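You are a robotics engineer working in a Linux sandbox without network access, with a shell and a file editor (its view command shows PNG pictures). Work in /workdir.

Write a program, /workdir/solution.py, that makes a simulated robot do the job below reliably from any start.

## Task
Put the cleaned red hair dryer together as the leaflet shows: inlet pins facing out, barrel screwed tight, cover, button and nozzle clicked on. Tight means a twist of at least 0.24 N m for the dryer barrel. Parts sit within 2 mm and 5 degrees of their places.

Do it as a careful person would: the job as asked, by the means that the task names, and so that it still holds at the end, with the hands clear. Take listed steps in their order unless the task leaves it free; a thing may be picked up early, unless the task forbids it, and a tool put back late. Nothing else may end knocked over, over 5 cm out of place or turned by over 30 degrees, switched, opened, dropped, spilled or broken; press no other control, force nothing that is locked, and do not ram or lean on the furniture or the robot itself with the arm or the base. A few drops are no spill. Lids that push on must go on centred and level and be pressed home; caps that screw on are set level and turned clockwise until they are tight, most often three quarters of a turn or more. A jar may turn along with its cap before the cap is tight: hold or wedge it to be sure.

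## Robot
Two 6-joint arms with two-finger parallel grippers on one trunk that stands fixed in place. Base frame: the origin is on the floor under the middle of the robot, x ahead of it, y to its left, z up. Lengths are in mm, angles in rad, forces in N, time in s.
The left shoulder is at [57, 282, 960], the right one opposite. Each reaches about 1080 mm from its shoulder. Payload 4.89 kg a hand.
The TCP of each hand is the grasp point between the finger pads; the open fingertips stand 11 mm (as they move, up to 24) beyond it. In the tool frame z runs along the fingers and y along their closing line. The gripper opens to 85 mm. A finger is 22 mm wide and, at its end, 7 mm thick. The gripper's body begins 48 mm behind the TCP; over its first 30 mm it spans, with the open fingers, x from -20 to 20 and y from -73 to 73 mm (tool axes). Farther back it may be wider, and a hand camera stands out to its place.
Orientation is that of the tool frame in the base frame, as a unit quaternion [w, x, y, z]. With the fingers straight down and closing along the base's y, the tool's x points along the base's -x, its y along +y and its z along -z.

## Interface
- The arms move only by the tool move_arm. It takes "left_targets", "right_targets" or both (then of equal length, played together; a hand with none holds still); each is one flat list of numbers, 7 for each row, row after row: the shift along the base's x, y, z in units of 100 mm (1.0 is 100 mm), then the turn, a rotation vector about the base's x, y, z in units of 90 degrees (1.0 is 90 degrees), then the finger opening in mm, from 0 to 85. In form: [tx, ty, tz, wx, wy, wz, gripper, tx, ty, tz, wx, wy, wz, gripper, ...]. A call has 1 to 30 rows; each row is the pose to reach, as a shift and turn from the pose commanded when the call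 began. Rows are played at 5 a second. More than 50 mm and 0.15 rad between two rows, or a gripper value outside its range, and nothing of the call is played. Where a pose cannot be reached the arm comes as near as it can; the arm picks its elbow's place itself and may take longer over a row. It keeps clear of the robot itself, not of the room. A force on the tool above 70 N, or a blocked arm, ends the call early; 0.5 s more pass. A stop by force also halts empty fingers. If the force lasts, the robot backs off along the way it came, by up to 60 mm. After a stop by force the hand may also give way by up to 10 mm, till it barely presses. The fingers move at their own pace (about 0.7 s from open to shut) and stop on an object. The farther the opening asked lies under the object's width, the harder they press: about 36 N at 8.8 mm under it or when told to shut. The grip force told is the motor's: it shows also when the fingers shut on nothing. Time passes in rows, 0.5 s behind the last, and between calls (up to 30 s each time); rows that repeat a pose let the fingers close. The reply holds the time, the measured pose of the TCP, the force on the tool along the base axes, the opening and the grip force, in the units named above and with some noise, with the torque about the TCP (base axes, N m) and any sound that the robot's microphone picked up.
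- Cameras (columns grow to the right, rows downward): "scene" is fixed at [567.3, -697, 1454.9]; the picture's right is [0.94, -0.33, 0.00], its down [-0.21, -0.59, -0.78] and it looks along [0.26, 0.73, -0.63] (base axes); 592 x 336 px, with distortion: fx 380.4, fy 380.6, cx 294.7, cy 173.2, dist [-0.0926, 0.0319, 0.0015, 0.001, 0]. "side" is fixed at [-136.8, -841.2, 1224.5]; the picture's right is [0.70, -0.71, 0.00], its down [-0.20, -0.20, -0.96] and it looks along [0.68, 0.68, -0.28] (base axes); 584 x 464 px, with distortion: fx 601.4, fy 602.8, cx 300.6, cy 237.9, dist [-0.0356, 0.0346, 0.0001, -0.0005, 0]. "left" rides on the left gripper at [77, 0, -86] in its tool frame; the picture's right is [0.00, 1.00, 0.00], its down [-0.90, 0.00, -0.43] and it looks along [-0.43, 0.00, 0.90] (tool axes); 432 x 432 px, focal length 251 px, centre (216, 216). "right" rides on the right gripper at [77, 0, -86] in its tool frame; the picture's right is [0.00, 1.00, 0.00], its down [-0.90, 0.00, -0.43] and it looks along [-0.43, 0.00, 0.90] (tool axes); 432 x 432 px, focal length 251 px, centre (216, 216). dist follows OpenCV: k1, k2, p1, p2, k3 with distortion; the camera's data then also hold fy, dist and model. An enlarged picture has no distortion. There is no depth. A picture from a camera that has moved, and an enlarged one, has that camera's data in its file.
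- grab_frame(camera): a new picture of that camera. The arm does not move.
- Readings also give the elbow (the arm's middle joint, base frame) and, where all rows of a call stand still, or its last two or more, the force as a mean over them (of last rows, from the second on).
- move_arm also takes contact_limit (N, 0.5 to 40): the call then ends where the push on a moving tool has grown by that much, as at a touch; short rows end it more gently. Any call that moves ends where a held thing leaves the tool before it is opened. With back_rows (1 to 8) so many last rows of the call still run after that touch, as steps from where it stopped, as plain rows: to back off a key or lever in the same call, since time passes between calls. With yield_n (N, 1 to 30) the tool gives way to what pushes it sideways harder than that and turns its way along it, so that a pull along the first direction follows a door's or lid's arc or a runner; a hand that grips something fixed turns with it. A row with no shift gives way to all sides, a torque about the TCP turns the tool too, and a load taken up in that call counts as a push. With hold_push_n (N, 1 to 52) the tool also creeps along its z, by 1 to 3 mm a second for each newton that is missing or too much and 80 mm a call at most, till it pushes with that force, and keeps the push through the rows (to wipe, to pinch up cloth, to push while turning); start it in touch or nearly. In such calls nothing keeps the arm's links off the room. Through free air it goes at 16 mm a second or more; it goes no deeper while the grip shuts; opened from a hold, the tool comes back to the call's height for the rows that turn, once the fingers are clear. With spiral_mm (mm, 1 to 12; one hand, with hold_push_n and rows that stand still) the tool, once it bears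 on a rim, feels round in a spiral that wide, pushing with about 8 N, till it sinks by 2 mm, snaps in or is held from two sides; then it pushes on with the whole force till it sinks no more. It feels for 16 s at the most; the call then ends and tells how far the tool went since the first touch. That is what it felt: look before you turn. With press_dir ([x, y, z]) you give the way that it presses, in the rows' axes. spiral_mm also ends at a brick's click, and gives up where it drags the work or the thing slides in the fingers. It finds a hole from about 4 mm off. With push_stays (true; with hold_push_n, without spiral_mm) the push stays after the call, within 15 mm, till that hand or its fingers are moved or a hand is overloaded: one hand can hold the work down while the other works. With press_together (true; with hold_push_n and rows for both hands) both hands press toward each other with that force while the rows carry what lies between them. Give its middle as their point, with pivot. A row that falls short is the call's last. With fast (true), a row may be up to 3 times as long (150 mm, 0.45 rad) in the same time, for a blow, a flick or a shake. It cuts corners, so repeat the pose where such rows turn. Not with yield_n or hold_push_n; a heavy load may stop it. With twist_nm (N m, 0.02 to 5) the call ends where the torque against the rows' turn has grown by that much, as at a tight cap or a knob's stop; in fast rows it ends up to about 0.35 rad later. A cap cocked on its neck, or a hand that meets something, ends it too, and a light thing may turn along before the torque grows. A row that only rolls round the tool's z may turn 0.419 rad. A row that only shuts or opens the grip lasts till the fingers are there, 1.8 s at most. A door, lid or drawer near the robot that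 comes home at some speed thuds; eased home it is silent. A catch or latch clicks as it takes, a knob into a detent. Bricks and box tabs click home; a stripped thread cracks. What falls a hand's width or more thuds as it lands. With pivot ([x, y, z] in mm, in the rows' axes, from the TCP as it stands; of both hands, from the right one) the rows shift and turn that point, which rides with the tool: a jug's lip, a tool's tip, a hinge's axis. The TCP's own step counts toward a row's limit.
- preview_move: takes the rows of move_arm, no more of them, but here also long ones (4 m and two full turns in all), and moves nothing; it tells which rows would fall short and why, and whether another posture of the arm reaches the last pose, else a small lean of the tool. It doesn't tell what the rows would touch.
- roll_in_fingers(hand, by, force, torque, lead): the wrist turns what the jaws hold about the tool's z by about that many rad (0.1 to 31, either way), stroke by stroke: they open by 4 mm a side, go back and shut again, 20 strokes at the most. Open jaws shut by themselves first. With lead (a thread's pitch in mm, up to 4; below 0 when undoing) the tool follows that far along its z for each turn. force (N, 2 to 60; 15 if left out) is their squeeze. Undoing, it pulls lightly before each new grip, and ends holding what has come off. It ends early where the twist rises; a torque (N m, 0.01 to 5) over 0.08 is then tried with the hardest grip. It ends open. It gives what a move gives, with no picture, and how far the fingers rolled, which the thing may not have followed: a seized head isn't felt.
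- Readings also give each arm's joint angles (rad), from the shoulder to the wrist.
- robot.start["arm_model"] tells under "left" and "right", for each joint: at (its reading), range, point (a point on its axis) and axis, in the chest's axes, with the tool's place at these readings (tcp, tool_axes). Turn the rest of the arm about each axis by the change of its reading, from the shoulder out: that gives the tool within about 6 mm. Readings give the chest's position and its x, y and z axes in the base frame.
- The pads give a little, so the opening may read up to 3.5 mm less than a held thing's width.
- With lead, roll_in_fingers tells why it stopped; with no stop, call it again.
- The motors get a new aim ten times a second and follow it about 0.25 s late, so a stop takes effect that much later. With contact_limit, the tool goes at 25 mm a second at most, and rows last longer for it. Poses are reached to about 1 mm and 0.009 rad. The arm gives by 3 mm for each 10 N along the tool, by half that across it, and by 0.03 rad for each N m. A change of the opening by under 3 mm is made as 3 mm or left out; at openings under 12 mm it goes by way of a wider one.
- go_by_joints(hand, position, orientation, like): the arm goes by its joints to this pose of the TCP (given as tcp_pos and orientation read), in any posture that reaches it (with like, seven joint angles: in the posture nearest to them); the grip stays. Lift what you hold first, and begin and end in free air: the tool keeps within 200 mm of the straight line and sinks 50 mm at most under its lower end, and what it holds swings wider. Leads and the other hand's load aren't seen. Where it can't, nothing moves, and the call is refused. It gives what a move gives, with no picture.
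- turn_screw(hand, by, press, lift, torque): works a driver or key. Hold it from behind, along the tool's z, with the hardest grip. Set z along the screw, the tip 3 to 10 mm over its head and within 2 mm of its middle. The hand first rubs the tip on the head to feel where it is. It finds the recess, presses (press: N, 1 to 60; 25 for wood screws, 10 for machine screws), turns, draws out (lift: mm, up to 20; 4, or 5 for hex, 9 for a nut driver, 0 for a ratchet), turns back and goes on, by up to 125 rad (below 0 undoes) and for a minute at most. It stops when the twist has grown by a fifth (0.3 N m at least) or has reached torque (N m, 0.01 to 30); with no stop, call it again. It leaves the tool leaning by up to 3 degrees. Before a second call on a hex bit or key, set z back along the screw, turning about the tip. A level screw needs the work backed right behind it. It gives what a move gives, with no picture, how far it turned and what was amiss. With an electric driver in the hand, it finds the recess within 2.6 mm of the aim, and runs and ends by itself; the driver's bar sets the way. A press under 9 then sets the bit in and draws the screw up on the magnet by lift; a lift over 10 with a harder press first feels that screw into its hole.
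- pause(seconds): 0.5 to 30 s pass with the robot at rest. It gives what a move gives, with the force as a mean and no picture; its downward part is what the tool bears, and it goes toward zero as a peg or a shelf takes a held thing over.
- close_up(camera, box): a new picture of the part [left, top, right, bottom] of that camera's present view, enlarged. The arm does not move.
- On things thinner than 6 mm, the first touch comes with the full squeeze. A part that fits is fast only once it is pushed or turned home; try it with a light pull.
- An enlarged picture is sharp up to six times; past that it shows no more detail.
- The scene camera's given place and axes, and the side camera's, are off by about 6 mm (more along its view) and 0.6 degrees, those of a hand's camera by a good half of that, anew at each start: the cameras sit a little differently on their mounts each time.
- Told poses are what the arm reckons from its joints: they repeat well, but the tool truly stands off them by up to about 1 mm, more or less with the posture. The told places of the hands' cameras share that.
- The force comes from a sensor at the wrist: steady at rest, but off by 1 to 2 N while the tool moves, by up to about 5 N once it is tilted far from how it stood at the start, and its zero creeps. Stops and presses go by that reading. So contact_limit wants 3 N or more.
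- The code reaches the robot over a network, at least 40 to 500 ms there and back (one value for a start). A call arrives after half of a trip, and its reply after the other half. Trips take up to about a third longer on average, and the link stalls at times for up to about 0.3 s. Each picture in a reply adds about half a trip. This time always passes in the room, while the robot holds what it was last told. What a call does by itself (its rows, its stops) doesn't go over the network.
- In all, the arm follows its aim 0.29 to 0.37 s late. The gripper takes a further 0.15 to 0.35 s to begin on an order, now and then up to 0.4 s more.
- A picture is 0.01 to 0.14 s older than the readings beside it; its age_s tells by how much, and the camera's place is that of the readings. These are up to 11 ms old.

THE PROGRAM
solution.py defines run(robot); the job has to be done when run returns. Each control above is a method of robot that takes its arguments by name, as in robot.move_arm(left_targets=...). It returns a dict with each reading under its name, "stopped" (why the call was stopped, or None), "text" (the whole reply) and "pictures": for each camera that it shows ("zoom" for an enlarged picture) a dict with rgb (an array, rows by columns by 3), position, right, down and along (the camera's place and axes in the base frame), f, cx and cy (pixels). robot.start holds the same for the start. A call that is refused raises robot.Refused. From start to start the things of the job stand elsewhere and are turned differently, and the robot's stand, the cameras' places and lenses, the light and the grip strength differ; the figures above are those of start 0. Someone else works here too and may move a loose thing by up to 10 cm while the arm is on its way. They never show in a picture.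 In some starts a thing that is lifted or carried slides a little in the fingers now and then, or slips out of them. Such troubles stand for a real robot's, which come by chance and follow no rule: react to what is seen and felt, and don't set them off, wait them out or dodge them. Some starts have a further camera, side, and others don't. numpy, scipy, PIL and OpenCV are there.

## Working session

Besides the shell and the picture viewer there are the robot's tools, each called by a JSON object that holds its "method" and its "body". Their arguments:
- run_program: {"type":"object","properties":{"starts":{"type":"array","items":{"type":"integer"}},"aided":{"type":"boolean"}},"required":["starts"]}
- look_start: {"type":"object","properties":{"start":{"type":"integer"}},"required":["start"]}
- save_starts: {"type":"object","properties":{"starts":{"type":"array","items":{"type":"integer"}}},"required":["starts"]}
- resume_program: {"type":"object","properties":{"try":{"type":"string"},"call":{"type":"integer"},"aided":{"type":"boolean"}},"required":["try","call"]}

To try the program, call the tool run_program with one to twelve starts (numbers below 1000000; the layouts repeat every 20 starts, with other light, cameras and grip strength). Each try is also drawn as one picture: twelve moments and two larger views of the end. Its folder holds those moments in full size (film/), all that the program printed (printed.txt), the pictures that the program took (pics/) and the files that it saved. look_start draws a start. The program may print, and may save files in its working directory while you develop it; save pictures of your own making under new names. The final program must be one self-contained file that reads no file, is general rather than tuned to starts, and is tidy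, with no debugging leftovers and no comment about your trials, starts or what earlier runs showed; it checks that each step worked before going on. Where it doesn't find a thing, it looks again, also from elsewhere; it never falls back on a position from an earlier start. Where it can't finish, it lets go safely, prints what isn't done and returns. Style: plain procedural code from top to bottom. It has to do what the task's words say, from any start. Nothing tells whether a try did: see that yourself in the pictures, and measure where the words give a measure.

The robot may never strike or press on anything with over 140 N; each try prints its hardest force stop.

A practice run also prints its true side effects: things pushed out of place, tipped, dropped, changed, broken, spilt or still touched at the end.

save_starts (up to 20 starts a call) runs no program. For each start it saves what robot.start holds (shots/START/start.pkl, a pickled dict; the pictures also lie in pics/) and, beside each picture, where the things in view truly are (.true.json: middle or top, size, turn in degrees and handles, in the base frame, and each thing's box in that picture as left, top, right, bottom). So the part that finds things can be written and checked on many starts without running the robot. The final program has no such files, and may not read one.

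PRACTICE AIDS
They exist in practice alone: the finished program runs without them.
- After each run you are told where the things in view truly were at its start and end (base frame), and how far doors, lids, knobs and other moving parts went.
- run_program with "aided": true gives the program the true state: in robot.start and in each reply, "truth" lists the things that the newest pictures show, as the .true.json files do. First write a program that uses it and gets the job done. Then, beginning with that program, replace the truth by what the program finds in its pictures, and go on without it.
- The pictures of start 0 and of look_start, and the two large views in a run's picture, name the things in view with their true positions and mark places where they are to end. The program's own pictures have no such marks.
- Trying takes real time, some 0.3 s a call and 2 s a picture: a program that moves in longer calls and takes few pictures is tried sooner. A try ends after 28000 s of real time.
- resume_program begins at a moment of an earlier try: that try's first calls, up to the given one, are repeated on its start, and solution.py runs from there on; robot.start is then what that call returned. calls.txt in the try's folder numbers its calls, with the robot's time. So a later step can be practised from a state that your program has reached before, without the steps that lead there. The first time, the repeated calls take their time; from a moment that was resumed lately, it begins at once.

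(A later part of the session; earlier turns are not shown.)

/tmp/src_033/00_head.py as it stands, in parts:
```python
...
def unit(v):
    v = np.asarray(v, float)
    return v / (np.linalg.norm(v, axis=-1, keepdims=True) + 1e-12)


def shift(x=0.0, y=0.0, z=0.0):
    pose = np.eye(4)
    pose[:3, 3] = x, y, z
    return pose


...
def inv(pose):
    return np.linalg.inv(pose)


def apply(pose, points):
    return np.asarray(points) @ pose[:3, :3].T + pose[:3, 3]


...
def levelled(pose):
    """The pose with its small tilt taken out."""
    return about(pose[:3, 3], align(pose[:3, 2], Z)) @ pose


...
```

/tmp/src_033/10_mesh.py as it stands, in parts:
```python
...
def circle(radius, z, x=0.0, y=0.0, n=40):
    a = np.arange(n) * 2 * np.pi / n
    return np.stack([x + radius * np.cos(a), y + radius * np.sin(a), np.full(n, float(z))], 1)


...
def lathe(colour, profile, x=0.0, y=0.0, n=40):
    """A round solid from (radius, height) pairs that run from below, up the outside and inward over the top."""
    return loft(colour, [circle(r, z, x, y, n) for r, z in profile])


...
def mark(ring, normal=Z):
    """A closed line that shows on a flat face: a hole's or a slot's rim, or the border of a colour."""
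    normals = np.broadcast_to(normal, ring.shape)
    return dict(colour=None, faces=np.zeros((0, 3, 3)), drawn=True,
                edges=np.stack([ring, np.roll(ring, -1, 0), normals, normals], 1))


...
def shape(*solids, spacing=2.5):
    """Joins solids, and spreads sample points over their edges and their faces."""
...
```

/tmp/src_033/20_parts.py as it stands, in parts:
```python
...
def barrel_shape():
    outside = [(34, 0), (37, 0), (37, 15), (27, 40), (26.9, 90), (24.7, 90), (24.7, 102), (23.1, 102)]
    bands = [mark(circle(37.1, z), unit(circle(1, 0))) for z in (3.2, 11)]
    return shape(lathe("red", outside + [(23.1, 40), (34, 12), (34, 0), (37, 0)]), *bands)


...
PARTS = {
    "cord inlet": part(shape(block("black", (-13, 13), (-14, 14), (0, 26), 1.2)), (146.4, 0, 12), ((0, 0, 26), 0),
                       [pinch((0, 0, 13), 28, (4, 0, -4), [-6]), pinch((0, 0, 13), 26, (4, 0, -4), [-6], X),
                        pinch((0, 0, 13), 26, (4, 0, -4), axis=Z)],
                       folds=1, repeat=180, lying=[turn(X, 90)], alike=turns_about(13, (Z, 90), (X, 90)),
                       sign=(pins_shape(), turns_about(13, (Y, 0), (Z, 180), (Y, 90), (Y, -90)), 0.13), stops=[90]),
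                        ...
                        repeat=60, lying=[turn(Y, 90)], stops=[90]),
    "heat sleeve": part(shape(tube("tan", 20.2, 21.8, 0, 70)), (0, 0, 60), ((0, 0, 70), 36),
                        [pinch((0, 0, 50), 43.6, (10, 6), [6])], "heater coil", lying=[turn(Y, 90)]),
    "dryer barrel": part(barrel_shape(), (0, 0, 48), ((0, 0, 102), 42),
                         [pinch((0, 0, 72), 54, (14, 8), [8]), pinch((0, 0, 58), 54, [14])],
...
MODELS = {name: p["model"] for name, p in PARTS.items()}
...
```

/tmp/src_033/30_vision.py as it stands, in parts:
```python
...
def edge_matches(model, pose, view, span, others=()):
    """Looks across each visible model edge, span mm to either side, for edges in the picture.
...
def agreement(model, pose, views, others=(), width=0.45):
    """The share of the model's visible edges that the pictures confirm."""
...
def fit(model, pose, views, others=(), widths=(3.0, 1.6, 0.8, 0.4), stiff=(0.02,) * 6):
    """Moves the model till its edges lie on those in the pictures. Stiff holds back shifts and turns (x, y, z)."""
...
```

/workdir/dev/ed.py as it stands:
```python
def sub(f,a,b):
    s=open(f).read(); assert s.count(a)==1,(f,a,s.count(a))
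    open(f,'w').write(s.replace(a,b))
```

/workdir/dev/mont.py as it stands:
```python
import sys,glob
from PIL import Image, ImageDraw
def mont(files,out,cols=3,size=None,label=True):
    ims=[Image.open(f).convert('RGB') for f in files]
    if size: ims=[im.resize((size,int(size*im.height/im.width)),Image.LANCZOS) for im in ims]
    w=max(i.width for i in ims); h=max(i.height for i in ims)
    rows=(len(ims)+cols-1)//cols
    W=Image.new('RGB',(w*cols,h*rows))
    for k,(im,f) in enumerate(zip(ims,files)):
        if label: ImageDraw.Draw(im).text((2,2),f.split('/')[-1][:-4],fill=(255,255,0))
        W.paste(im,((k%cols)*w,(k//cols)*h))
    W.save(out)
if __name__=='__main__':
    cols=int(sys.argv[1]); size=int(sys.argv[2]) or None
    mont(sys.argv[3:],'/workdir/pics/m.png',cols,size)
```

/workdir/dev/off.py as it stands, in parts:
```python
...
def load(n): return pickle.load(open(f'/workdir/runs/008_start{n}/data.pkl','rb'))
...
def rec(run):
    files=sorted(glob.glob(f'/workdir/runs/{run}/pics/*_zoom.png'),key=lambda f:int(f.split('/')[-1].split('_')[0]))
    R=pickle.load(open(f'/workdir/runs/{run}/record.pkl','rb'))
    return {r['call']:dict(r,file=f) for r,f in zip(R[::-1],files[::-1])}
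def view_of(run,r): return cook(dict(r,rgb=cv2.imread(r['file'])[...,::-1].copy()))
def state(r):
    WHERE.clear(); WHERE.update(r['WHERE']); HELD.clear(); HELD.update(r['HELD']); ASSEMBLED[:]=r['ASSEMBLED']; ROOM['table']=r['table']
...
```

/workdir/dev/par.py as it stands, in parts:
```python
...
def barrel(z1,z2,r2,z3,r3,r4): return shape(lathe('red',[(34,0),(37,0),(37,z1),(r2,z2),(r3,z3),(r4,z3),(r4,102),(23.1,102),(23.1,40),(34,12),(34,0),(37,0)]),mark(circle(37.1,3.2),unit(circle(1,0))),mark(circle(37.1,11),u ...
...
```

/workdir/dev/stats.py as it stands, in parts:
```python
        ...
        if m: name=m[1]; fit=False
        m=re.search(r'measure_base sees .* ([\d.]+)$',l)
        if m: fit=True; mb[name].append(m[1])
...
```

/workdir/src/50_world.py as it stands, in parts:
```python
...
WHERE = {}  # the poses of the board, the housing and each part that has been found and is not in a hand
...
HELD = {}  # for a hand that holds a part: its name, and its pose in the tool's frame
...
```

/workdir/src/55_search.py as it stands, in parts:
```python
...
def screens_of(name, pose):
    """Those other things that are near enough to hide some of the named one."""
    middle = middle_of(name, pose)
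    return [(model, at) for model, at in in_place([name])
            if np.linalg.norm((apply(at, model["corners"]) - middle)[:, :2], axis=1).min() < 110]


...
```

View /workdir/pics/m.png

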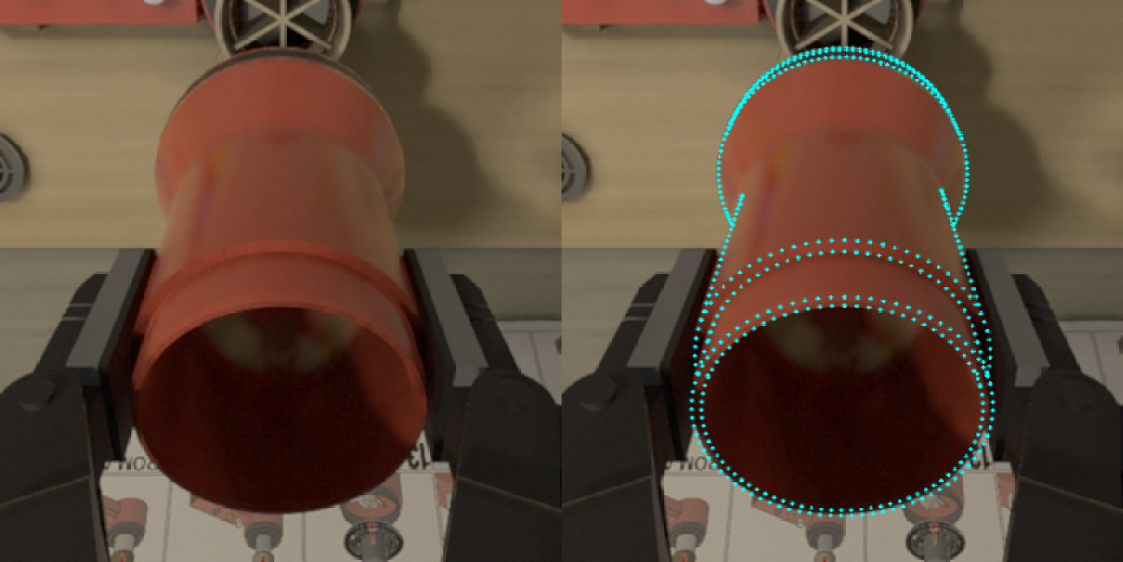

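```bash
cd /workdir && cat src/10_mesh.py | sed -n 1,82p; cat > /tmp/t29.py <<'EOF'
exec(open('dev/off.py').read())
data=pickle.load(open('/tmp/barrel.pkl','rb'))
def mk(R=37,r=26.9,lip=24.7,ch=0,cr=24.7,bore=23.1,h=102,sh=90,b=(3.2,11),k=15):
    outside=[(34,0),(R,0),(R,k),(max(27,r),40),(r,sh),(lip,sh)]+([(lip,h-ch),(cr,h)] if ch else [(lip,h)])+([(bore,h)] if cr>bore else [])
    bands=[mark(circle(R+.1,z),unit(circle(1,0))) for z in b]
    return shape(lathe('red',outside+[(bore,40),(34,12),(34,0),(R,0)]),*bands)
for kw in [{},dict(R=37.1,r=27.1,lip=24.9,bore=23.2,ch=2,cr=23.8),dict(R=37.1,r=27.1,lip=24.9,bore=23.2,ch=2,cr=23.2,h=102.3,sh=90.3),dict(R=37.1,r=27.1,lip=24.9,bore=23.2,ch=3,cr=23.2,h=102.3,sh=90.3),
  dict(R=37.1,r=27.1,lip=24.9,bore=23.2,ch=2,cr=24,h=102.3,sh=90.3,b=(3.8,11.3),k=15.4),dict(R=37.2,r=27.2,lip=24.9,bore=23.3,ch=2,cr=24,h=102.3,sh=90.3,b=(3.8,11.3),k=15.4),dict(R=37.2,r=27.2,lip=24.9,bore=23.3,ch=3,cr=24,h=102.3,sh=90.3,b=(3.8,11.3),k=15.4),dict(R=37.2,r=27.2,lip=24.9,bore=23.3,ch=1.5,cr=23.3,h=102.3,sh=90.3,b=(3.8,11.3),k=15.4)]:
    m=mk(**kw); D=[];A=[]
    for run,v,p in data:
        q=fit(m,p,[v],widths=(1.1,.6,.4,.3),stiff=(0.3,0.3,0.3,3,1.5,1))
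        D.append(np.r_[apply(q,[0,0,39.])-apply(p,[0,0,39.]),q[0,2]*57]); A.append(agreement(m,q,[v]))
    print(kw,'\n   ',np.mean(D,0),np.std(D,0),np.round(np.mean(A),3))
EOF
python3 /tmp/t29.py
```

```text
# ---------------------------------------------------------------- shapes

def circle(radius, z, x=0.0, y=0.0, n=40):
    a = np.arange(n) * 2 * np.pi / n
    return np.stack([x + radius * np.cos(a), y + radius * np.sin(a), np.full(n, float(z))], 1)


def loft(colour, rings):
    """A skin over closed rings of points. Outside is on the right as the rings follow each other."""
    a = np.array(rings, float)
    b = np.roll(a, -1, 1)
    normal = unit(np.cross(b[1:] - a[:-1], a[1:] - b[:-1]))
    faces = np.concatenate([np.stack([a[:-1], b[:-1], b[1:]], 2), np.stack([a[:-1], b[1:], a[1:]], 2)])
    lengthwise = np.stack([a[:-1], a[1:], normal, np.roll(normal, 1, 1)], 2)
    round_about = np.stack([a[1:-1], b[1:-1], normal[:-1], normal[1:]], 2)
    edges = np.concatenate([lengthwise, round_about]).reshape(-1, 4, 3)
    return dict(colour=colour, faces=faces.reshape(-1, 3, 3), edges=edges, drawn=False)


def lathe(colour, profile, x=0.0, y=0.0, n=40):
    """A round solid from (radius, height) pairs that run from below, up the outside and inward over the top."""
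    return loft(colour, [circle(r, z, x, y, n) for r, z in profile])


def tube(colour, inner, outer, low, high, x=0.0, y=0.0, n=40):
    profile = [(inner, low), (outer, low), (outer, high), (inner, high)]
    return lathe(colour, profile + ([(inner, low), (outer, low)] if inner else []), x, y, n)


def block(colour, xs, ys, zs, bevel=0.0):
    def ring(inset, z):
        (x0, x1), (y0, y1), c = np.add(xs, (inset, -inset)), np.add(ys, (inset, -inset)), bevel - inset
        corners = [(x0 + c, y0), (x1 - c, y0), (x1, y0 + c), (x1, y1 - c), (x1 - c, y1), (x0 + c, y1), (x0, y1 - c),
                   (x0, y0 + c)]
        return [(x, y, z) for x, y in corners[::1 if bevel else 2]]

    low, high = zs
    sides = [ring(0, low + bevel), ring(0, high - bevel)]
    if bevel:
        sides = [ring(bevel, low)] + sides + [ring(bevel, high)]
    caps = [[(np.mean(xs), np.mean(ys), z)] * len(sides[0]) for z in zs]
    return loft(colour, caps[:1] + sides + caps[1:])


def mark(ring, normal=Z):
    """A closed line that shows on a flat face: a hole's or a slot's rim, or the border of a colour."""
    normals = np.broadcast_to(normal, ring.shape)
    return dict(colour=None, faces=np.zeros((0, 3, 3)), drawn=True,
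                edges=np.stack([ring, np.roll(ring, -1, 0), normals, normals], 1))


def moved(pose, solid):
    edges = np.concatenate([apply(pose, solid["edges"][:, :2]), solid["edges"][:, 2:] @ pose[:3, :3].T], 1)
    return dict(solid, faces=apply(pose, solid["faces"]), edges=edges)


def shape(*solids, spacing=2.5):
    """Joins solids, and spreads sample points over their edges and their faces."""
    edges = np.concatenate([s["edges"] for s in solids])
    drawn = np.concatenate([np.full(len(s["edges"]), s["drawn"]) for s in solids])
    length = np.linalg.norm(edges[:, 1] - edges[:, 0], axis=1)
    bend = np.sum(edges[:, 2] * edges[:, 3], 1)
    keep = (length > 0.7) & (drawn | (bend < 0.9999)) & (np.linalg.norm(edges[:, 2:], axis=2).min(1) > 0.5)
    edges, sharp, length = edges[keep], (drawn | (bend < 0.6))[keep], length[keep]
    count = np.ceil(length / spacing).astype(int)
    i = np.repeat(np.arange(len(edges)), count)
    share = (np.concatenate([np.arange(n) for n in count]) + 0.5) / count[i]
    step = edges[i, 1] - edges[i, 0]

    faces = np.concatenate([s["faces"] for s in solids])
    colours = np.concatenate([[s["colour"]] * len(s["faces"]) for s in solids])
    normals = np.cross(faces[:, 1] - faces[:, 0], faces[:, 2] - faces[:, 0])
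    area = np.linalg.norm(normals, axis=1) / 2
    faces, colours, normals, area = (v[area > 1e-3] for v in (faces, colours, unit(normals), area))
    j = np.searchsorted(np.cumsum(area), np.arange(2, area.sum(), 4.0))
    mix = np.random.default_rng(0).dirichlet((1, 1, 1), len(j))
    return dict(points=edges[i, 0] + share[:, None] * step, tangents=unit(step), normals=edges[i, 2:],
                sharp=sharp[i], length=(length / count)[i], faces=faces, face_normals=normals,
                corners=np.unique(faces.reshape(-1, 3).round(3), axis=0),
                skin=np.einsum("ij,ijk->ik", mix, faces[j]), skin_normals=normals[j], skin_colours=colours[j])

{} 
    [ 0.38  0.   -1.03  0.21] [0.17 0.2  0.35 0.14] 0.546
{'R': 37.1, 'r': 27.1, 'lip': 24.9, 'bore': 23.2, 'ch': 2, 'cr': 23.8} 
    [ 0.06  0.01 -0.45  0.02] [0.17 0.2  0.37 0.14] 0.598
{'R': 37.1, 'r': 27.1, 'lip': 24.9, 'bore': 23.2, 'ch': 2, 'cr': 23.2, 'h': 102.3, 'sh': 90.3} 
    [ 0.1  -0.   -0.44  0.13] [0.17 0.2  0.35 0.14] 0.596
{'R': 37.1, 'r': 27.1, 'lip': 24.9, 'bore': 23.2, 'ch': 3, 'cr': 23.2, 'h': 102.3, 'sh': 90.3} 
    [ 0.1  -0.   -0.43  0.13] [0.17 0.2  0.35 0.14] 0.595
{'R': 37.1, 'r': 27.1, 'lip': 24.9, 'bore': 23.2, 'ch': 2, 'cr': 24, 'h': 102.3, 'sh': 90.3, 'b': (3.8, 11.3), 'k': 15.4} 
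    [ 0.04  0.   -0.07  0.02] [0.17 0.2  0.38 0.14] 0.588
{'R': 37.2, 'r': 27.2, 'lip': 24.9, 'bore': 23.3, 'ch': 2, 'cr': 24, 'h': 102.3, 'sh': 90.3, 'b': (3.8, 11.3), 'k': 15.4} 
    [-0.12 -0.    0.11 -0.01] [0.17 0.2  0.37 0.14] 0.591
{'R': 37.2, 'r': 27.2, 'lip': 24.9, 'bore': 23.3, 'ch': 3, 'cr': 24, 'h': 102.3, 'sh': 90.3, 'b': (3.8, 11.3), 'k': 15.4} 
    [-0.12 -0.    0.11 -0.01] [0.17 0.2  0.37 0.14] 0.591
{'R': 37.2, 'r': 27.2, 'lip': 24.9, 'bore': 23.3, 'ch': 1.5, 'cr': 23.3, 'h': 102.3, 'sh': 90.3, 'b': (3.8, 11.3), 'k': 15.4} 
    [-0.04 -0.01 -0.19  0.05] [0.17 0.2  0.35 0.15] 0.596
```

```bash
cd /workdir && cat > /tmp/e.py <<'EOF'
exec(open('dev/ed.py').read())
sub('src/20_parts.py','''    outside = [(34, 0), (37, 0), (37, 15), (27, 40), (26.9, 90), (24.7, 90), (24.7, 102), (23.1, 102)]
    bands = [mark(circle(37.1, z), unit(circle(1, 0))) for z in (3.2, 11)]
    return shape(lathe("red", outside + [(23.1, 40), (34, 12), (34, 0), (37, 0)]), *bands)
''','''    foot = [(34, 0), (37.1, 0)]
    outside = [(37.1, 15.4), (27.1, 40), (27.1, 90.3), (24.9, 90.3), (24.9, 100.3), (24, 102.3)]
    bands = [mark(circle(37.2, z), unit(circle(1, 0))) for z in (3.8, 11.3)]
    return shape(lathe("red", foot + outside + [(23.2, 102.3), (23.2, 40), (34, 12)] + foot), *bands)
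''')
EOF
python3 /tmp/e.py; cat > /tmp/t30.py <<'EOF'
exec(open('dev/off.py').read())
import re
for run in ('035_start317','035_start324','033_start303'):
    L=open(f'runs/{run}/log.txt').read().split('\n'); R=rec(run)
    for l in L:
        if 'measure_base sees' in l and R[int(l[:3])]['HELD'].get('left',[0])[0]=='dryer barrel':
            r=R[int(l[:3])]; state(r); v=view_of(run,r); n='heat sleeve'
            others=screens_of(n,WHERE[n])+[(MODELS['dryer barrel'],r['tool']@HELD[r['hand']][1])]
            S=levelled(fit(MODELS[n],WHERE[n],[v],others,(1.5,0.8,0.4),(0.5,0.5,30,1e6,1e6,1)))
            m=edge_matches(MODELS[n],S,v,1.3,others)
            print(run,l[:3],(inv(WHERE['housing'])@S)[:3,3],round(agreement(MODELS[n],S,[v],others),2),m and m[2].sum().round())
EOF
python3 /tmp/t30.py; python3 dev/stats.py runs/03[135]_start*/log.txt | cut -c1-900 | grep -E "filter|barrel|grille|nozzle"; grep -n -A22 "== lint filter" runs/031_start307/log.txt | cut -c1-220 | tail -24
```

```text
035_start317 522 [-0.87 -1.29 59.99] 0.66 257.0
035_start317 531 [-2.1  -0.14 59.88] 0.35 252.0
035_start317 540 [ 0.23 -1.73 59.98] 0.4 159.0
035_start317 600 [-0.18  0.33 59.9 ] 0.32 241.0
035_start317 609 [-0.17  0.06 59.92] 0.28 250.0
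035_start317 618 [-0.   -1.36 60.03] 0.41 89.0
035_start317 682 [ 0.93 -0.6  59.92] 0.32 249.0
035_start324 526 [-1.05 -0.87 60.  ] 0.62 248.0
035_start324 535 [-0.86  0.   59.91] 0.29 235.0
035_start324 544 [-0.77 -0.17 59.97] 0.35 182.0
033_start303 465 [-0.86 -1.55 60.03] 0.57 251.0
lint filter | excess 25:-0.1 25:0.19 25:2.41 45:-0.19 25:0.24 25:-0.18 25:0.43 25:0.65 25:0.09 25:0.09 25:0.36 25:0.45 25:0.28 25:-0.06 25:-0.07 25:-0.22 25:-0.02 25:0.37 25:0.34 25:0.12 25:0.44 25:0.25 25:0.07 | touch 36.46 35.33 57.7 52.93 54.72 39.39 36.74 38.87 53.72 42.08 53.8 36.93 55.71 35.81 39.05 38.45 34.41 42.26 36.69 34.81 38.11 38.22 | held min 0.52 base min 0.39
dryer barrel | excess 0.32 0.13 0.03 0.08 0.18 -0.16 0.25 0.25 0.17 0.51 0.16 0.09 0.14 0.36 0.23 0.23 -0.36 0.43 -0.48 0.09 0.19 -0.03 | touch 54. 89.79 90.71 91.07 54.11 90.56 91.08 53.87 54.43 90.95 90.92 54.07 53.85 91.43 90.72 53.68 91.17 133.25 81.66 3.96 78.36 137.84 132.57 6.28 5.42 53.2 91.15 90.74 132.09 131.59 90.1 53.89 53.78 | held min 0.43 base min 0.45
front grille | excess 0.02 -0.07 -0.87 -0.22 0.08 -0.06 -0.15 -0.15 -0.63 -0.39 -0.24 -0.61 -0.06 -0.04 0.33 -0.37 -0.86 0.13 -0.78 -0.11 0.19 -0.63 | touch 144.01 144.06 143.74 143.68 143.78 143.81 143.9 143.67 143.87 144.05 143.92 143.62 143.86 144.1 144.79 143.97 143.3 144.21 143.13 143.7 144.52 143.82 | held min 0.4 base min 0.5
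dryer nozzle | excess 0.42 0.23 -0.07 4.18 45:0.08 0.28 0.04 0.15 0.25 0.37 0.16 4.59 45:0.09 4.54 45:0.04 0.26 0.03 4.13 45:0.23 4.34 45:-0.36 4.43 45:0.63 3.72 45:0.02 4.19 45:0.19 -0.01 0.17 | touch 147.79 145.62 146.92 147.52 147.57 146.83 146.71 147.55 147.54 146.64 147.96 147.83 147.18 146.71 148. 148. 147.56 147.15 147.68 146.39 147.39 | held min 0.46 base min 0.55
103:243   488 == lint filter
104-248   498  pose lint filter [695.5 181.5 740. ] z[ 0. -0.  1.] y-3.9 0.82
105-248   498  take lint filter left w 15 open 29 tool [695.5 181.5 771.1] z[-0.  0. -1.] y166.1 rest None cost 0.1
106-251   508   take sees [695.3 181.5 740.1] z[-0.01 -0.    1.  ] y-3.6 0.8
107-253   513   feel 4.0 short -0.4  F [-0.1  0.   0.3]
108-257   521  held [ 0.5 -0.  30.7] z[-0.01  0.01 -1.  ] y169.9 moved [ 0.3 -0.  -0.5] 0.7 sure 0.72 w 14.4
109-258   521  measure_base sees [791.   73.2 752. ] z[-0. -0.  1.] y-90.5 0.39
110-260   526  feel 4.0 short 49.3 [ 0.1   0.84 57.7 ] F [ 0.  -0.2 -0.2]
111-261   526  held [ 0.5 -0.3 30.4] z[ 0.01  0.03 -1.  ] y170.8 moved [-0.  -0.3 -0.3] 2.1 sure 0.74 w 14.4
112-262   528  feel 12 short 48.1 [ 0.6   0.58 56.54] F [0.1 0.2 0.4]
113-263   543    ! move_arm stopped in row 3 (left hand): it sank and bears again, or is held from two sides; the commanded pose is now th heard None
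114-263   543    spiral stopped in row 3 (left hand): it sank and bears again, or is held from two sides; the commanded pose is now the measured one
115-264   545  feel 30 short 7.3 [-1.74 -1.53 18.66] F [-3.   0.7 11.7]
116-269   553   feel 4.0 short 19.2  F [-0.1 -0.2  0.6]
117-272   559   feel 4.0 short 7.4  F [0.4 0.1 2.4]
118-274   562  touch 25 excess 2.41
119-277   567   feel 4.0 short 7.6  F [-0.4  0.2  0.7]
120-278   569     ! move_arm stopped in row 5 (left hand): the force on the tool passed its limit at 70 N (the readings are from after the  heard None
121-280   572   feel 4.0 short 4.9  F [-0.5 -0.2  0.9]
122-282   575  touch 45 excess -0.19
123-282   575 == hair guard
124-287   585  pose hair guard [800.3 315.3 751.8] z[0. 0. 1.] y1.8 0.71
125-287   585  take hair guard left w 15 open 29 tool [800.3 315.3 779.8] z[-0. -0. -1.] y-178.2 rest None cost 0.1
```

```bash
cd /workdir && grep -E "measure_base|housing|touch" runs/031_start307/log.txt | head -24 | cut -c1-120; for f in runs/03[135]_start*/log.txt; do awk -v F=$f '/== lint filter/{f=1} /== hair guard/{f=0} f&&/measure_base/{b=$0} f&&b&&/feel (4.0|12|30) short [-0-9.]+ \[/{s=s " | " substr($0,index($0,"feel")+5,3) substr($0,index($0,"["),20)} END{print substr(F,6,12), substr(b,30,20), substr(b,length(b)-4), s}' $f; done; python3 dev/mont.py 2 700 runs/031_start307/o258_pre.jpg runs/031_start307/pics/258*zoom.png 2>&1 | tail -1
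```

```text
 17    22  search housing [788.1  73.7 751. ] z[0.01 0.07 1.  ] y-90.9 0.36 
 21    34  measure_housing sees [788.7  75.4 751.4] z[-0.  0.  1.] y-89.7 0.52
 21    34 housing [788.7  75.4 751.4] z[-0.  0.  1.] y-89.7
 66   123  measure_base sees [791.3  72.6 751.6] z[-0. -0.  1.] y-90.2 0.56
 74   139  touch 0 excess -0.72
 92   177  measure_base sees [790.5  72.6 751.5] z[0. 0. 1.] y-90.1 0.57
100   194  touch 0 excess -0.16
116   228  measure_base sees [790.8  72.7 751.7] z[-0. -0.  1.] y-90.1 0.54
124   246  touch 0 excess -0.17
185   355  measure_base sees [791.2  72.9 751.5] z[0. 0. 1.] y-90.1 0.58
194   374  touch 0 excess -0.04
232   469  measure_base sees [790.4 -26.9 782. ] z[ 0. -0.  1.] y-89.8 0.63
243   488  touch 0 excess 0.16
258   521  measure_base sees [791.   73.2 752. ] z[-0. -0.  1.] y-90.5 0.39
274   562  touch 25 excess 2.41
282   575  touch 45 excess -0.19
297   610  measure_base sees [789.7  73.6 753. ] z[-0.  0.  1.] y-90.0 0.4
308   634  touch 0 excess -1.11
342   708  measure_base sees [788.7  75.2 752. ] z[-0. -0.  1.] y-89.5 0.69
351   727  touch 0 excess -0.38
366   758  measure_base sees [788.8  74.9 751.9] z[ 0. -0.  1.] y-89.5 0.69
374   773  touch 0 excess -0.25
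407   838  measure_base sees [788.8  74.7 804.8] z[ 0. -0.  1.] y-0.1 0.73
415   856  touch 0 excess -0.45
031_start304   
031_start305 [789.7 125.  751.4]   0.63  | 4.0[ 0.12  0.44 36.46]  | 30 [ 0.16  0.8  15.46] 
031_start306 [790.3  75.4 751.5]   0.58  | 4.0[-0.22  0.26 35.33]  | 30 [-0.07  0.89 15.23] 
031_start307 [791.   73.2 752. ]   0.39  | 4.0[ 0.1   0.84 57.7 ]  | 12 [ 0.6   0.58 56.54]  | 30 [-1.74 -1.53 18.66] 
031_start311 [789.4 175.4 751.7]   0.56  | 4.0[ 0.39 -0.19 52.93]  | 12 [-0.35  0.43 13.76]  | 30 [ 0.15  0.43 10.96] 
031_start314 [789.9 174.4 751.1]   0.59  | 4.0[ 0.04 -0.06 54.72]  | 12 [-0.2   0.4  42.97]  | 30 [-0.    0.26 17.67] 
031_start315   
031_start319 [790.  123.7 751.2]   0.68  | 4.0[-0.16  0.5  39.39]  | 30 [-0.07  0.32 18.89] 
033_start300 [790.4 175.4 751.6]   0.58  | 4.0[ 0.24  0.15 36.74]  | 30 [ 0.16  0.73 14.94] 
033_start301 [790.3 124.7 751.4]   0.59  | 4.0[ 0.15  0.31 38.87]  | 30 [-0.29 -0.43 18.17] 
033_start302 [790.   75.1 752. ]   0.64  | 4.0[ 0.38 -0.37 53.72]  | 12 [ 0.47  0.47 32.3 ]  | 30 [ 0.04  0.33 18.79] 
033_start303 [790.2  74.6 751.6]   0.54  | 4.0[-0.01  0.19 42.08]  | 12 [ 0.17  0.13 14.36]  | 30 [ 0.11  0.01 14.26] 
033_start308 [789.8 175.5 751.2]   0.65  | 4.0[ 0.1   0.21 53.8 ]  | 12 [ 0.27  0.34 13.21]  | 30 [ 0.27  0.34 13.11] 
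033_start309 [790.8  74.6 752. ]   0.65  | 4.0[ 0.07  0.09 36.93]  | 30 [-0.22  0.66 17.33] 
033_start310 [789.9 174.2 751.5]   0.62  | 4.0[-0.39 -0.04 55.71]  | 12 [-0.12  0.51 43.25]  | 30 [-0.12  0.67 16.84] 
033_start312 [789.5 175.2 751.5]   0.61  | 4.0[-0.25 -0.42 35.81]  | 30 [ 0.    0.34 17.01] 
035_start313 [788.6  76.  751.4]   0.63  | 4.0[ 0.13  0.97 39.05]  | 30 [ 0.13  0.43 16.05] 
035_start316 [790.  175.3 751.7]   0.59  | 4.0[ 0.45  0.39 38.45]  | 30 [ 0.15  0.25 17.45] 
035_start317 [789.5 124.8 751.5]   0.58  | 4.0[ 0.42  0.35 34.41]  | 30 [-0.44  0.61 14.71] 
035_start318 [790.7 175.5 751.7]   0.49  | 4.0[ 0.34  0.23 42.26]  | 12 [-0.21 -1.37 13.29]  | 30 [-0.21 -1.37 13.19] 
035_start324 [789.6 124.5 751.4]   0.58  | 4.0[ 0.26  0.66 36.69]  | 30 [-0.23  0.63 15.09] 
035_start325 [789.9 123.9 751.7]   0.65  | 4.0[-0.06 -0.04 34.81]  | 30 [-0.04  0.63 15.41] 
035_start326 [789.9  75.1 751.3]   0.62  | 4.0[ 0.17  0.5  38.11]  | 30 [-0.16  0.15 16.61] 
035_start327 [789.8  75.8 751.8]   0.65  | 4.0[ 0.07 -0.46 38.22]  | 30 [ 0.14  0.15 16.62] 
FileNotFoundError: [Errno 2] No such file or directory: 'runs/031_start307/pics/258*zoom.png'
```

View /workdir/runs/031_start307/o258_pre.jpg

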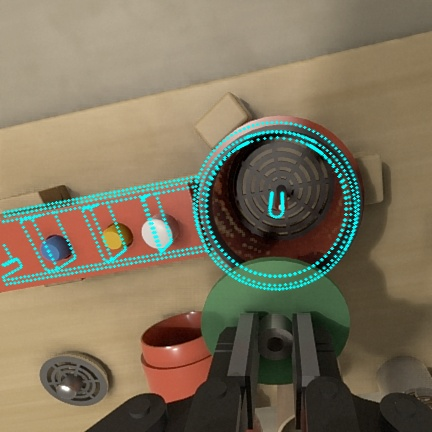

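```bash
cd /workdir/runs/031_start307 && head -12 log.txt | cut -c1-150; sed -n 22,48p log.txt | cut -c1-170; python3 ../../dev/mont.py 3 520 o066_pre.jpg o185_pre.jpg o232_pre.jpg o258_pre.jpg o297_pre.jpg o342_pre.jpg
```

```text
  6     7 calibrated left [2.03 0.25 2.09]
 11    15 calibrated right [-1.71 -3.41  4.07]
 17    22  search housing [788.1  73.7 751. ] z[0.01 0.07 1.  ] y-90.9 0.36 
 21    34  measure_housing sees [788.7  75.4 751.4] z[-0.  0.  1.] y-89.7 0.52
 21    34 housing [788.7  75.4 751.4] z[-0.  0.  1.] y-89.7
 21    34 survey 0
 52    61 search dryer barrel [957.5  -6.5 789.2] z[-0.99  0.05 -0.14] y-29.7 0.54 
 52    61 search handle cover [ 823.6 -220.2  752.1] z[0.01 0.   1.  ] y-90.3 0.74 
 52    61 search lint filter [694.7 181.8 740.2] z[-0.  0.  1.] y-1.2 0.76 
 52    61 search fan switch [ 906.9 -347.9  739.6] z[-0.03 -0.01  1.  ] y128.8 0.55 
 52    61 search heat switch [ 703.9 -199.1  740.8] z[-0.01 -0.    1.  ] y64.6 0.57 
 52    61 search dryer nozzle [ 970.8 -315.6  745.4] z[ 0.26 -0.08  0.96] y80.7 0.68 
 56   101  pose cord inlet [ 667.1 -261.2  739.2] z[ 0. -0.  1.] y-6.4 0.67
 56   101  sign [-0.99  0.11  0.  ] 0.357
 56   101  sign [ 0. -0.  1.] 0.018
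 56   101  take cord inlet right w 28 open 42 tool [ 667.1 -261.2  782.2] z[-0.  0. -1.] y173.6 rest None cost 0.3
 59   109   take sees [ 666.6 -261.2  739.5] z[ 0. -0.  1.] y173.4 0.71
 61   114   feel 4.0 short 0.3  F [ 0.3  0.1 -0.1]
 65   123  held [ 0.5 -0.1 43.2] z[-0.02  0.   -1.  ] y-0.5 moved [ 0.  -0.1 -0.2] 1.0 sure 0.58 w 28.2
 66   123  measure_base sees [791.3  72.6 751.6] z[-0. -0.  1.] y-90.2 0.56
 68   129  feel 4.0 short 3.1 [146.34  -0.    12.12] F [0.1 1.5 0.6]
 73   138   feel 4.0 short 4.3  F [0.9 0.1 0.3]
 74   139  touch 0 excess -0.72
 77   143  sign [-0. -1. -0.] 0.507
 77   143 == fan switch
 81   153  pose fan switch [ 907.4 -349.4  739.6] z[0. 0. 1.] y128.0 0.74
 81   153  take fan switch right w 28 open 37.0 tool [ 907.4 -349.4  782.6] z[-0. -0. -1.] y128.0 rest None cost 1.0
 84   160   take sees [ 907.4 -349.5  739.7] z[ 0. -0.  1.] y127.8 0.7
 86   165   feel 4.0 short 0.2  F [0.6 0.1 0.1]
 91   177  held [ 0.3 -0.1 42.5] z[ 0.  0. -1.] y0.2 moved [ 0.4 -0.1 -0.7] 0.1 sure 0.65 w 28.2
 92   177  measure_base sees [790.5  72.6 751.5] z[0. 0. 1.] y-90.1 0.57
 94   183  feel 4.0 short 4.0 [112.08  -0.08  12.97] F [0.8 0.3 0.6]
 99   193   feel 4.0 short 4.8  F [1.  0.3 1.2]
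100   194  touch 0 excess -0.16
100   194 == heat switch
105   204  pose heat switch [ 704.8 -200.3  739.5] z[ 0. -0.  1.] y64.2 0.78
105   204  take heat switch right w 28 open 42 tool [ 704.8 -200.3  782.5] z[-0.  0. -1.] y-115.8 rest None cost 0.5
108   212   take sees [ 704.9 -200.3  739.5] z[0. 0. 1.] y64.3 0.74
110   217   feel 4.0 short -0.0  F [0.4 0.5 0.2]
```

View /workdir/pics/m.png

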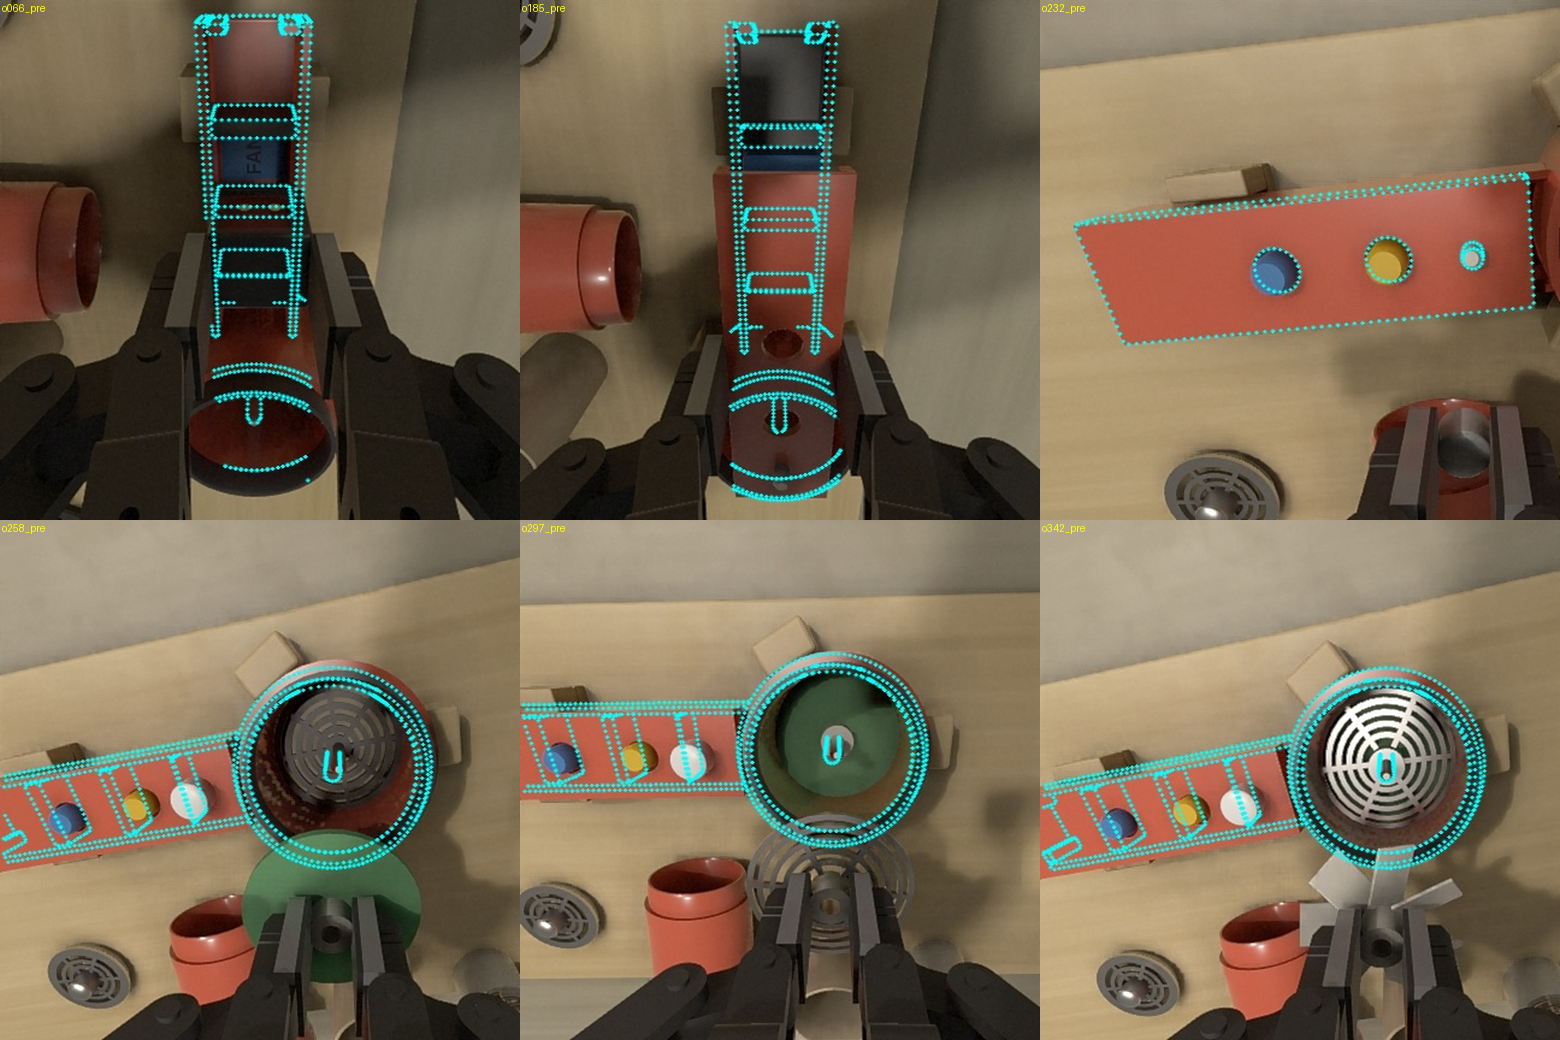

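```bash
cd /workdir && cat > /tmp/e.py <<'EOF'
exec(open('dev/ed.py').read())
s=open('src/30_vision.py').read()
s+='''

def refit(model, pose, views, others, stiff):
    """Of the fits from the pose and from round about it, the one that goes best with the last view; and how well."""
    best = 0.0, pose
    for k, step in enumerate([np.zeros(3), *circle(2.5, 0, n=6)]):
        found = fit(model, shift(*step) @ pose, views, others, (1.4, 0.8, 0.4), stiff)
        score = agreement(model, found, views[-1:], others) * (0.95 if k else 1)
        best = max(best, (score, found), key=lambda option: option[0])
        if best[0] > 0.62:
            break
    return best
'''
open('src/30_vision.py','w').write(s)
EOF
python3 /tmp/e.py; cat > /tmp/t31.py <<'EOF'
exec(open('dev/off.py').read())
import re
tot=0;t0=time.time()
for f in sorted(glob.glob('runs/03[135]_start*/log.txt')):
    run=f.split('/')[1]; R=rec(run)
    for l in open(f):
        if 'measure_base sees' in l:
            r=R[int(l[:3])]; state(r); v=view_of(run,r); name,held=HELD[r['hand']]; base=PARTS[name]['base']
            others=screens_of(base,WHERE[base])+[(MODELS[name],r['tool']@held)]
            old=fit(MODELS[base], WHERE[base], [v], others, (1.5, 0.8, 0.4), (0.5, 0.5, 30, 1e6, 1e6, 1)); a=agreement(MODELS[base],old,[v],others)
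            s,new=refit(MODELS[base],WHERE[base],[v],others,(0.5, 0.5, 30, 1e6, 1e6, 1)); tot+=1
            if np.linalg.norm((new-old)[:3,3])>0.4 or a<0.45: print(run,l[:3],name,old[:3,3],round(a,2),'->',new[:3,3],round(s,2))
print(tot,time.time()-t0)
EOF
python3 /tmp/t31.py
```

```text
031_start304  97 cord inlet [789.9  125.28 750.24] 0.43 -> [789.9  125.27 750.25] 0.43
031_start304 143 fan switch [790.05 125.08 750.53] 0.43 -> [790.05 125.08 750.55] 0.43
031_start307 258 lint filter [790.96  73.19 751.99] 0.39 -> [788.93  75.92 751.63] 0.61
031_start307 297 hair guard [789.74  73.62 753.01] 0.4 -> [788.88  75.39 751.74] 0.6
031_start315 120 fan switch [790.32  74.79 751.37] 0.44 -> [790.3   76.41 751.53] 0.45
031_start319  74 cord inlet [789.73 124.86 750.57] 0.4 -> [789.73 124.86 750.58] 0.41
033_start300  70 cord inlet [790.22 174.95 751.31] 0.44 -> [790.22 174.95 751.31] 0.44
033_start300 126 heat switch [790.58 174.93 751.61] 0.43 -> [790.58 174.93 751.62] 0.43
033_start302 501 dryer nozzle [790.05  75.23 800.69] 0.49 -> [789.99  75.2  799.94] 0.62
033_start303 101 fan switch [789.95  74.72 751.37] 0.45 -> [789.95  74.71 751.38] 0.45
033_start303 129 heat switch [790.23  74.52 751.4 ] 0.44 -> [790.23  74.52 751.4 ] 0.44
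033_start308  70 cord inlet [790.55 174.4  751.76] 0.42 -> [790.55 174.39 751.77] 0.42
033_start308 146 handle cover [790.68 175.17 751.88] 0.44 -> [790.68 175.17 751.89] 0.44
033_start309 517 dryer nozzle [790.86  74.45 801.57] 0.5 -> [790.89  74.76 799.9 ] 0.6
035_start317  67 cord inlet [789.97 125.65 750.92] 0.41 -> [789.97 125.65 750.93] 0.41
035_start318 139 heat switch [790.66 174.54 751.83] 0.4 -> [790.66 174.54 751.84] 0.4
035_start318 190 cool button [790.48  72.83 782.33] 0.44 -> [790.49  72.83 782.33] 0.44
322 219.64042973518372
```

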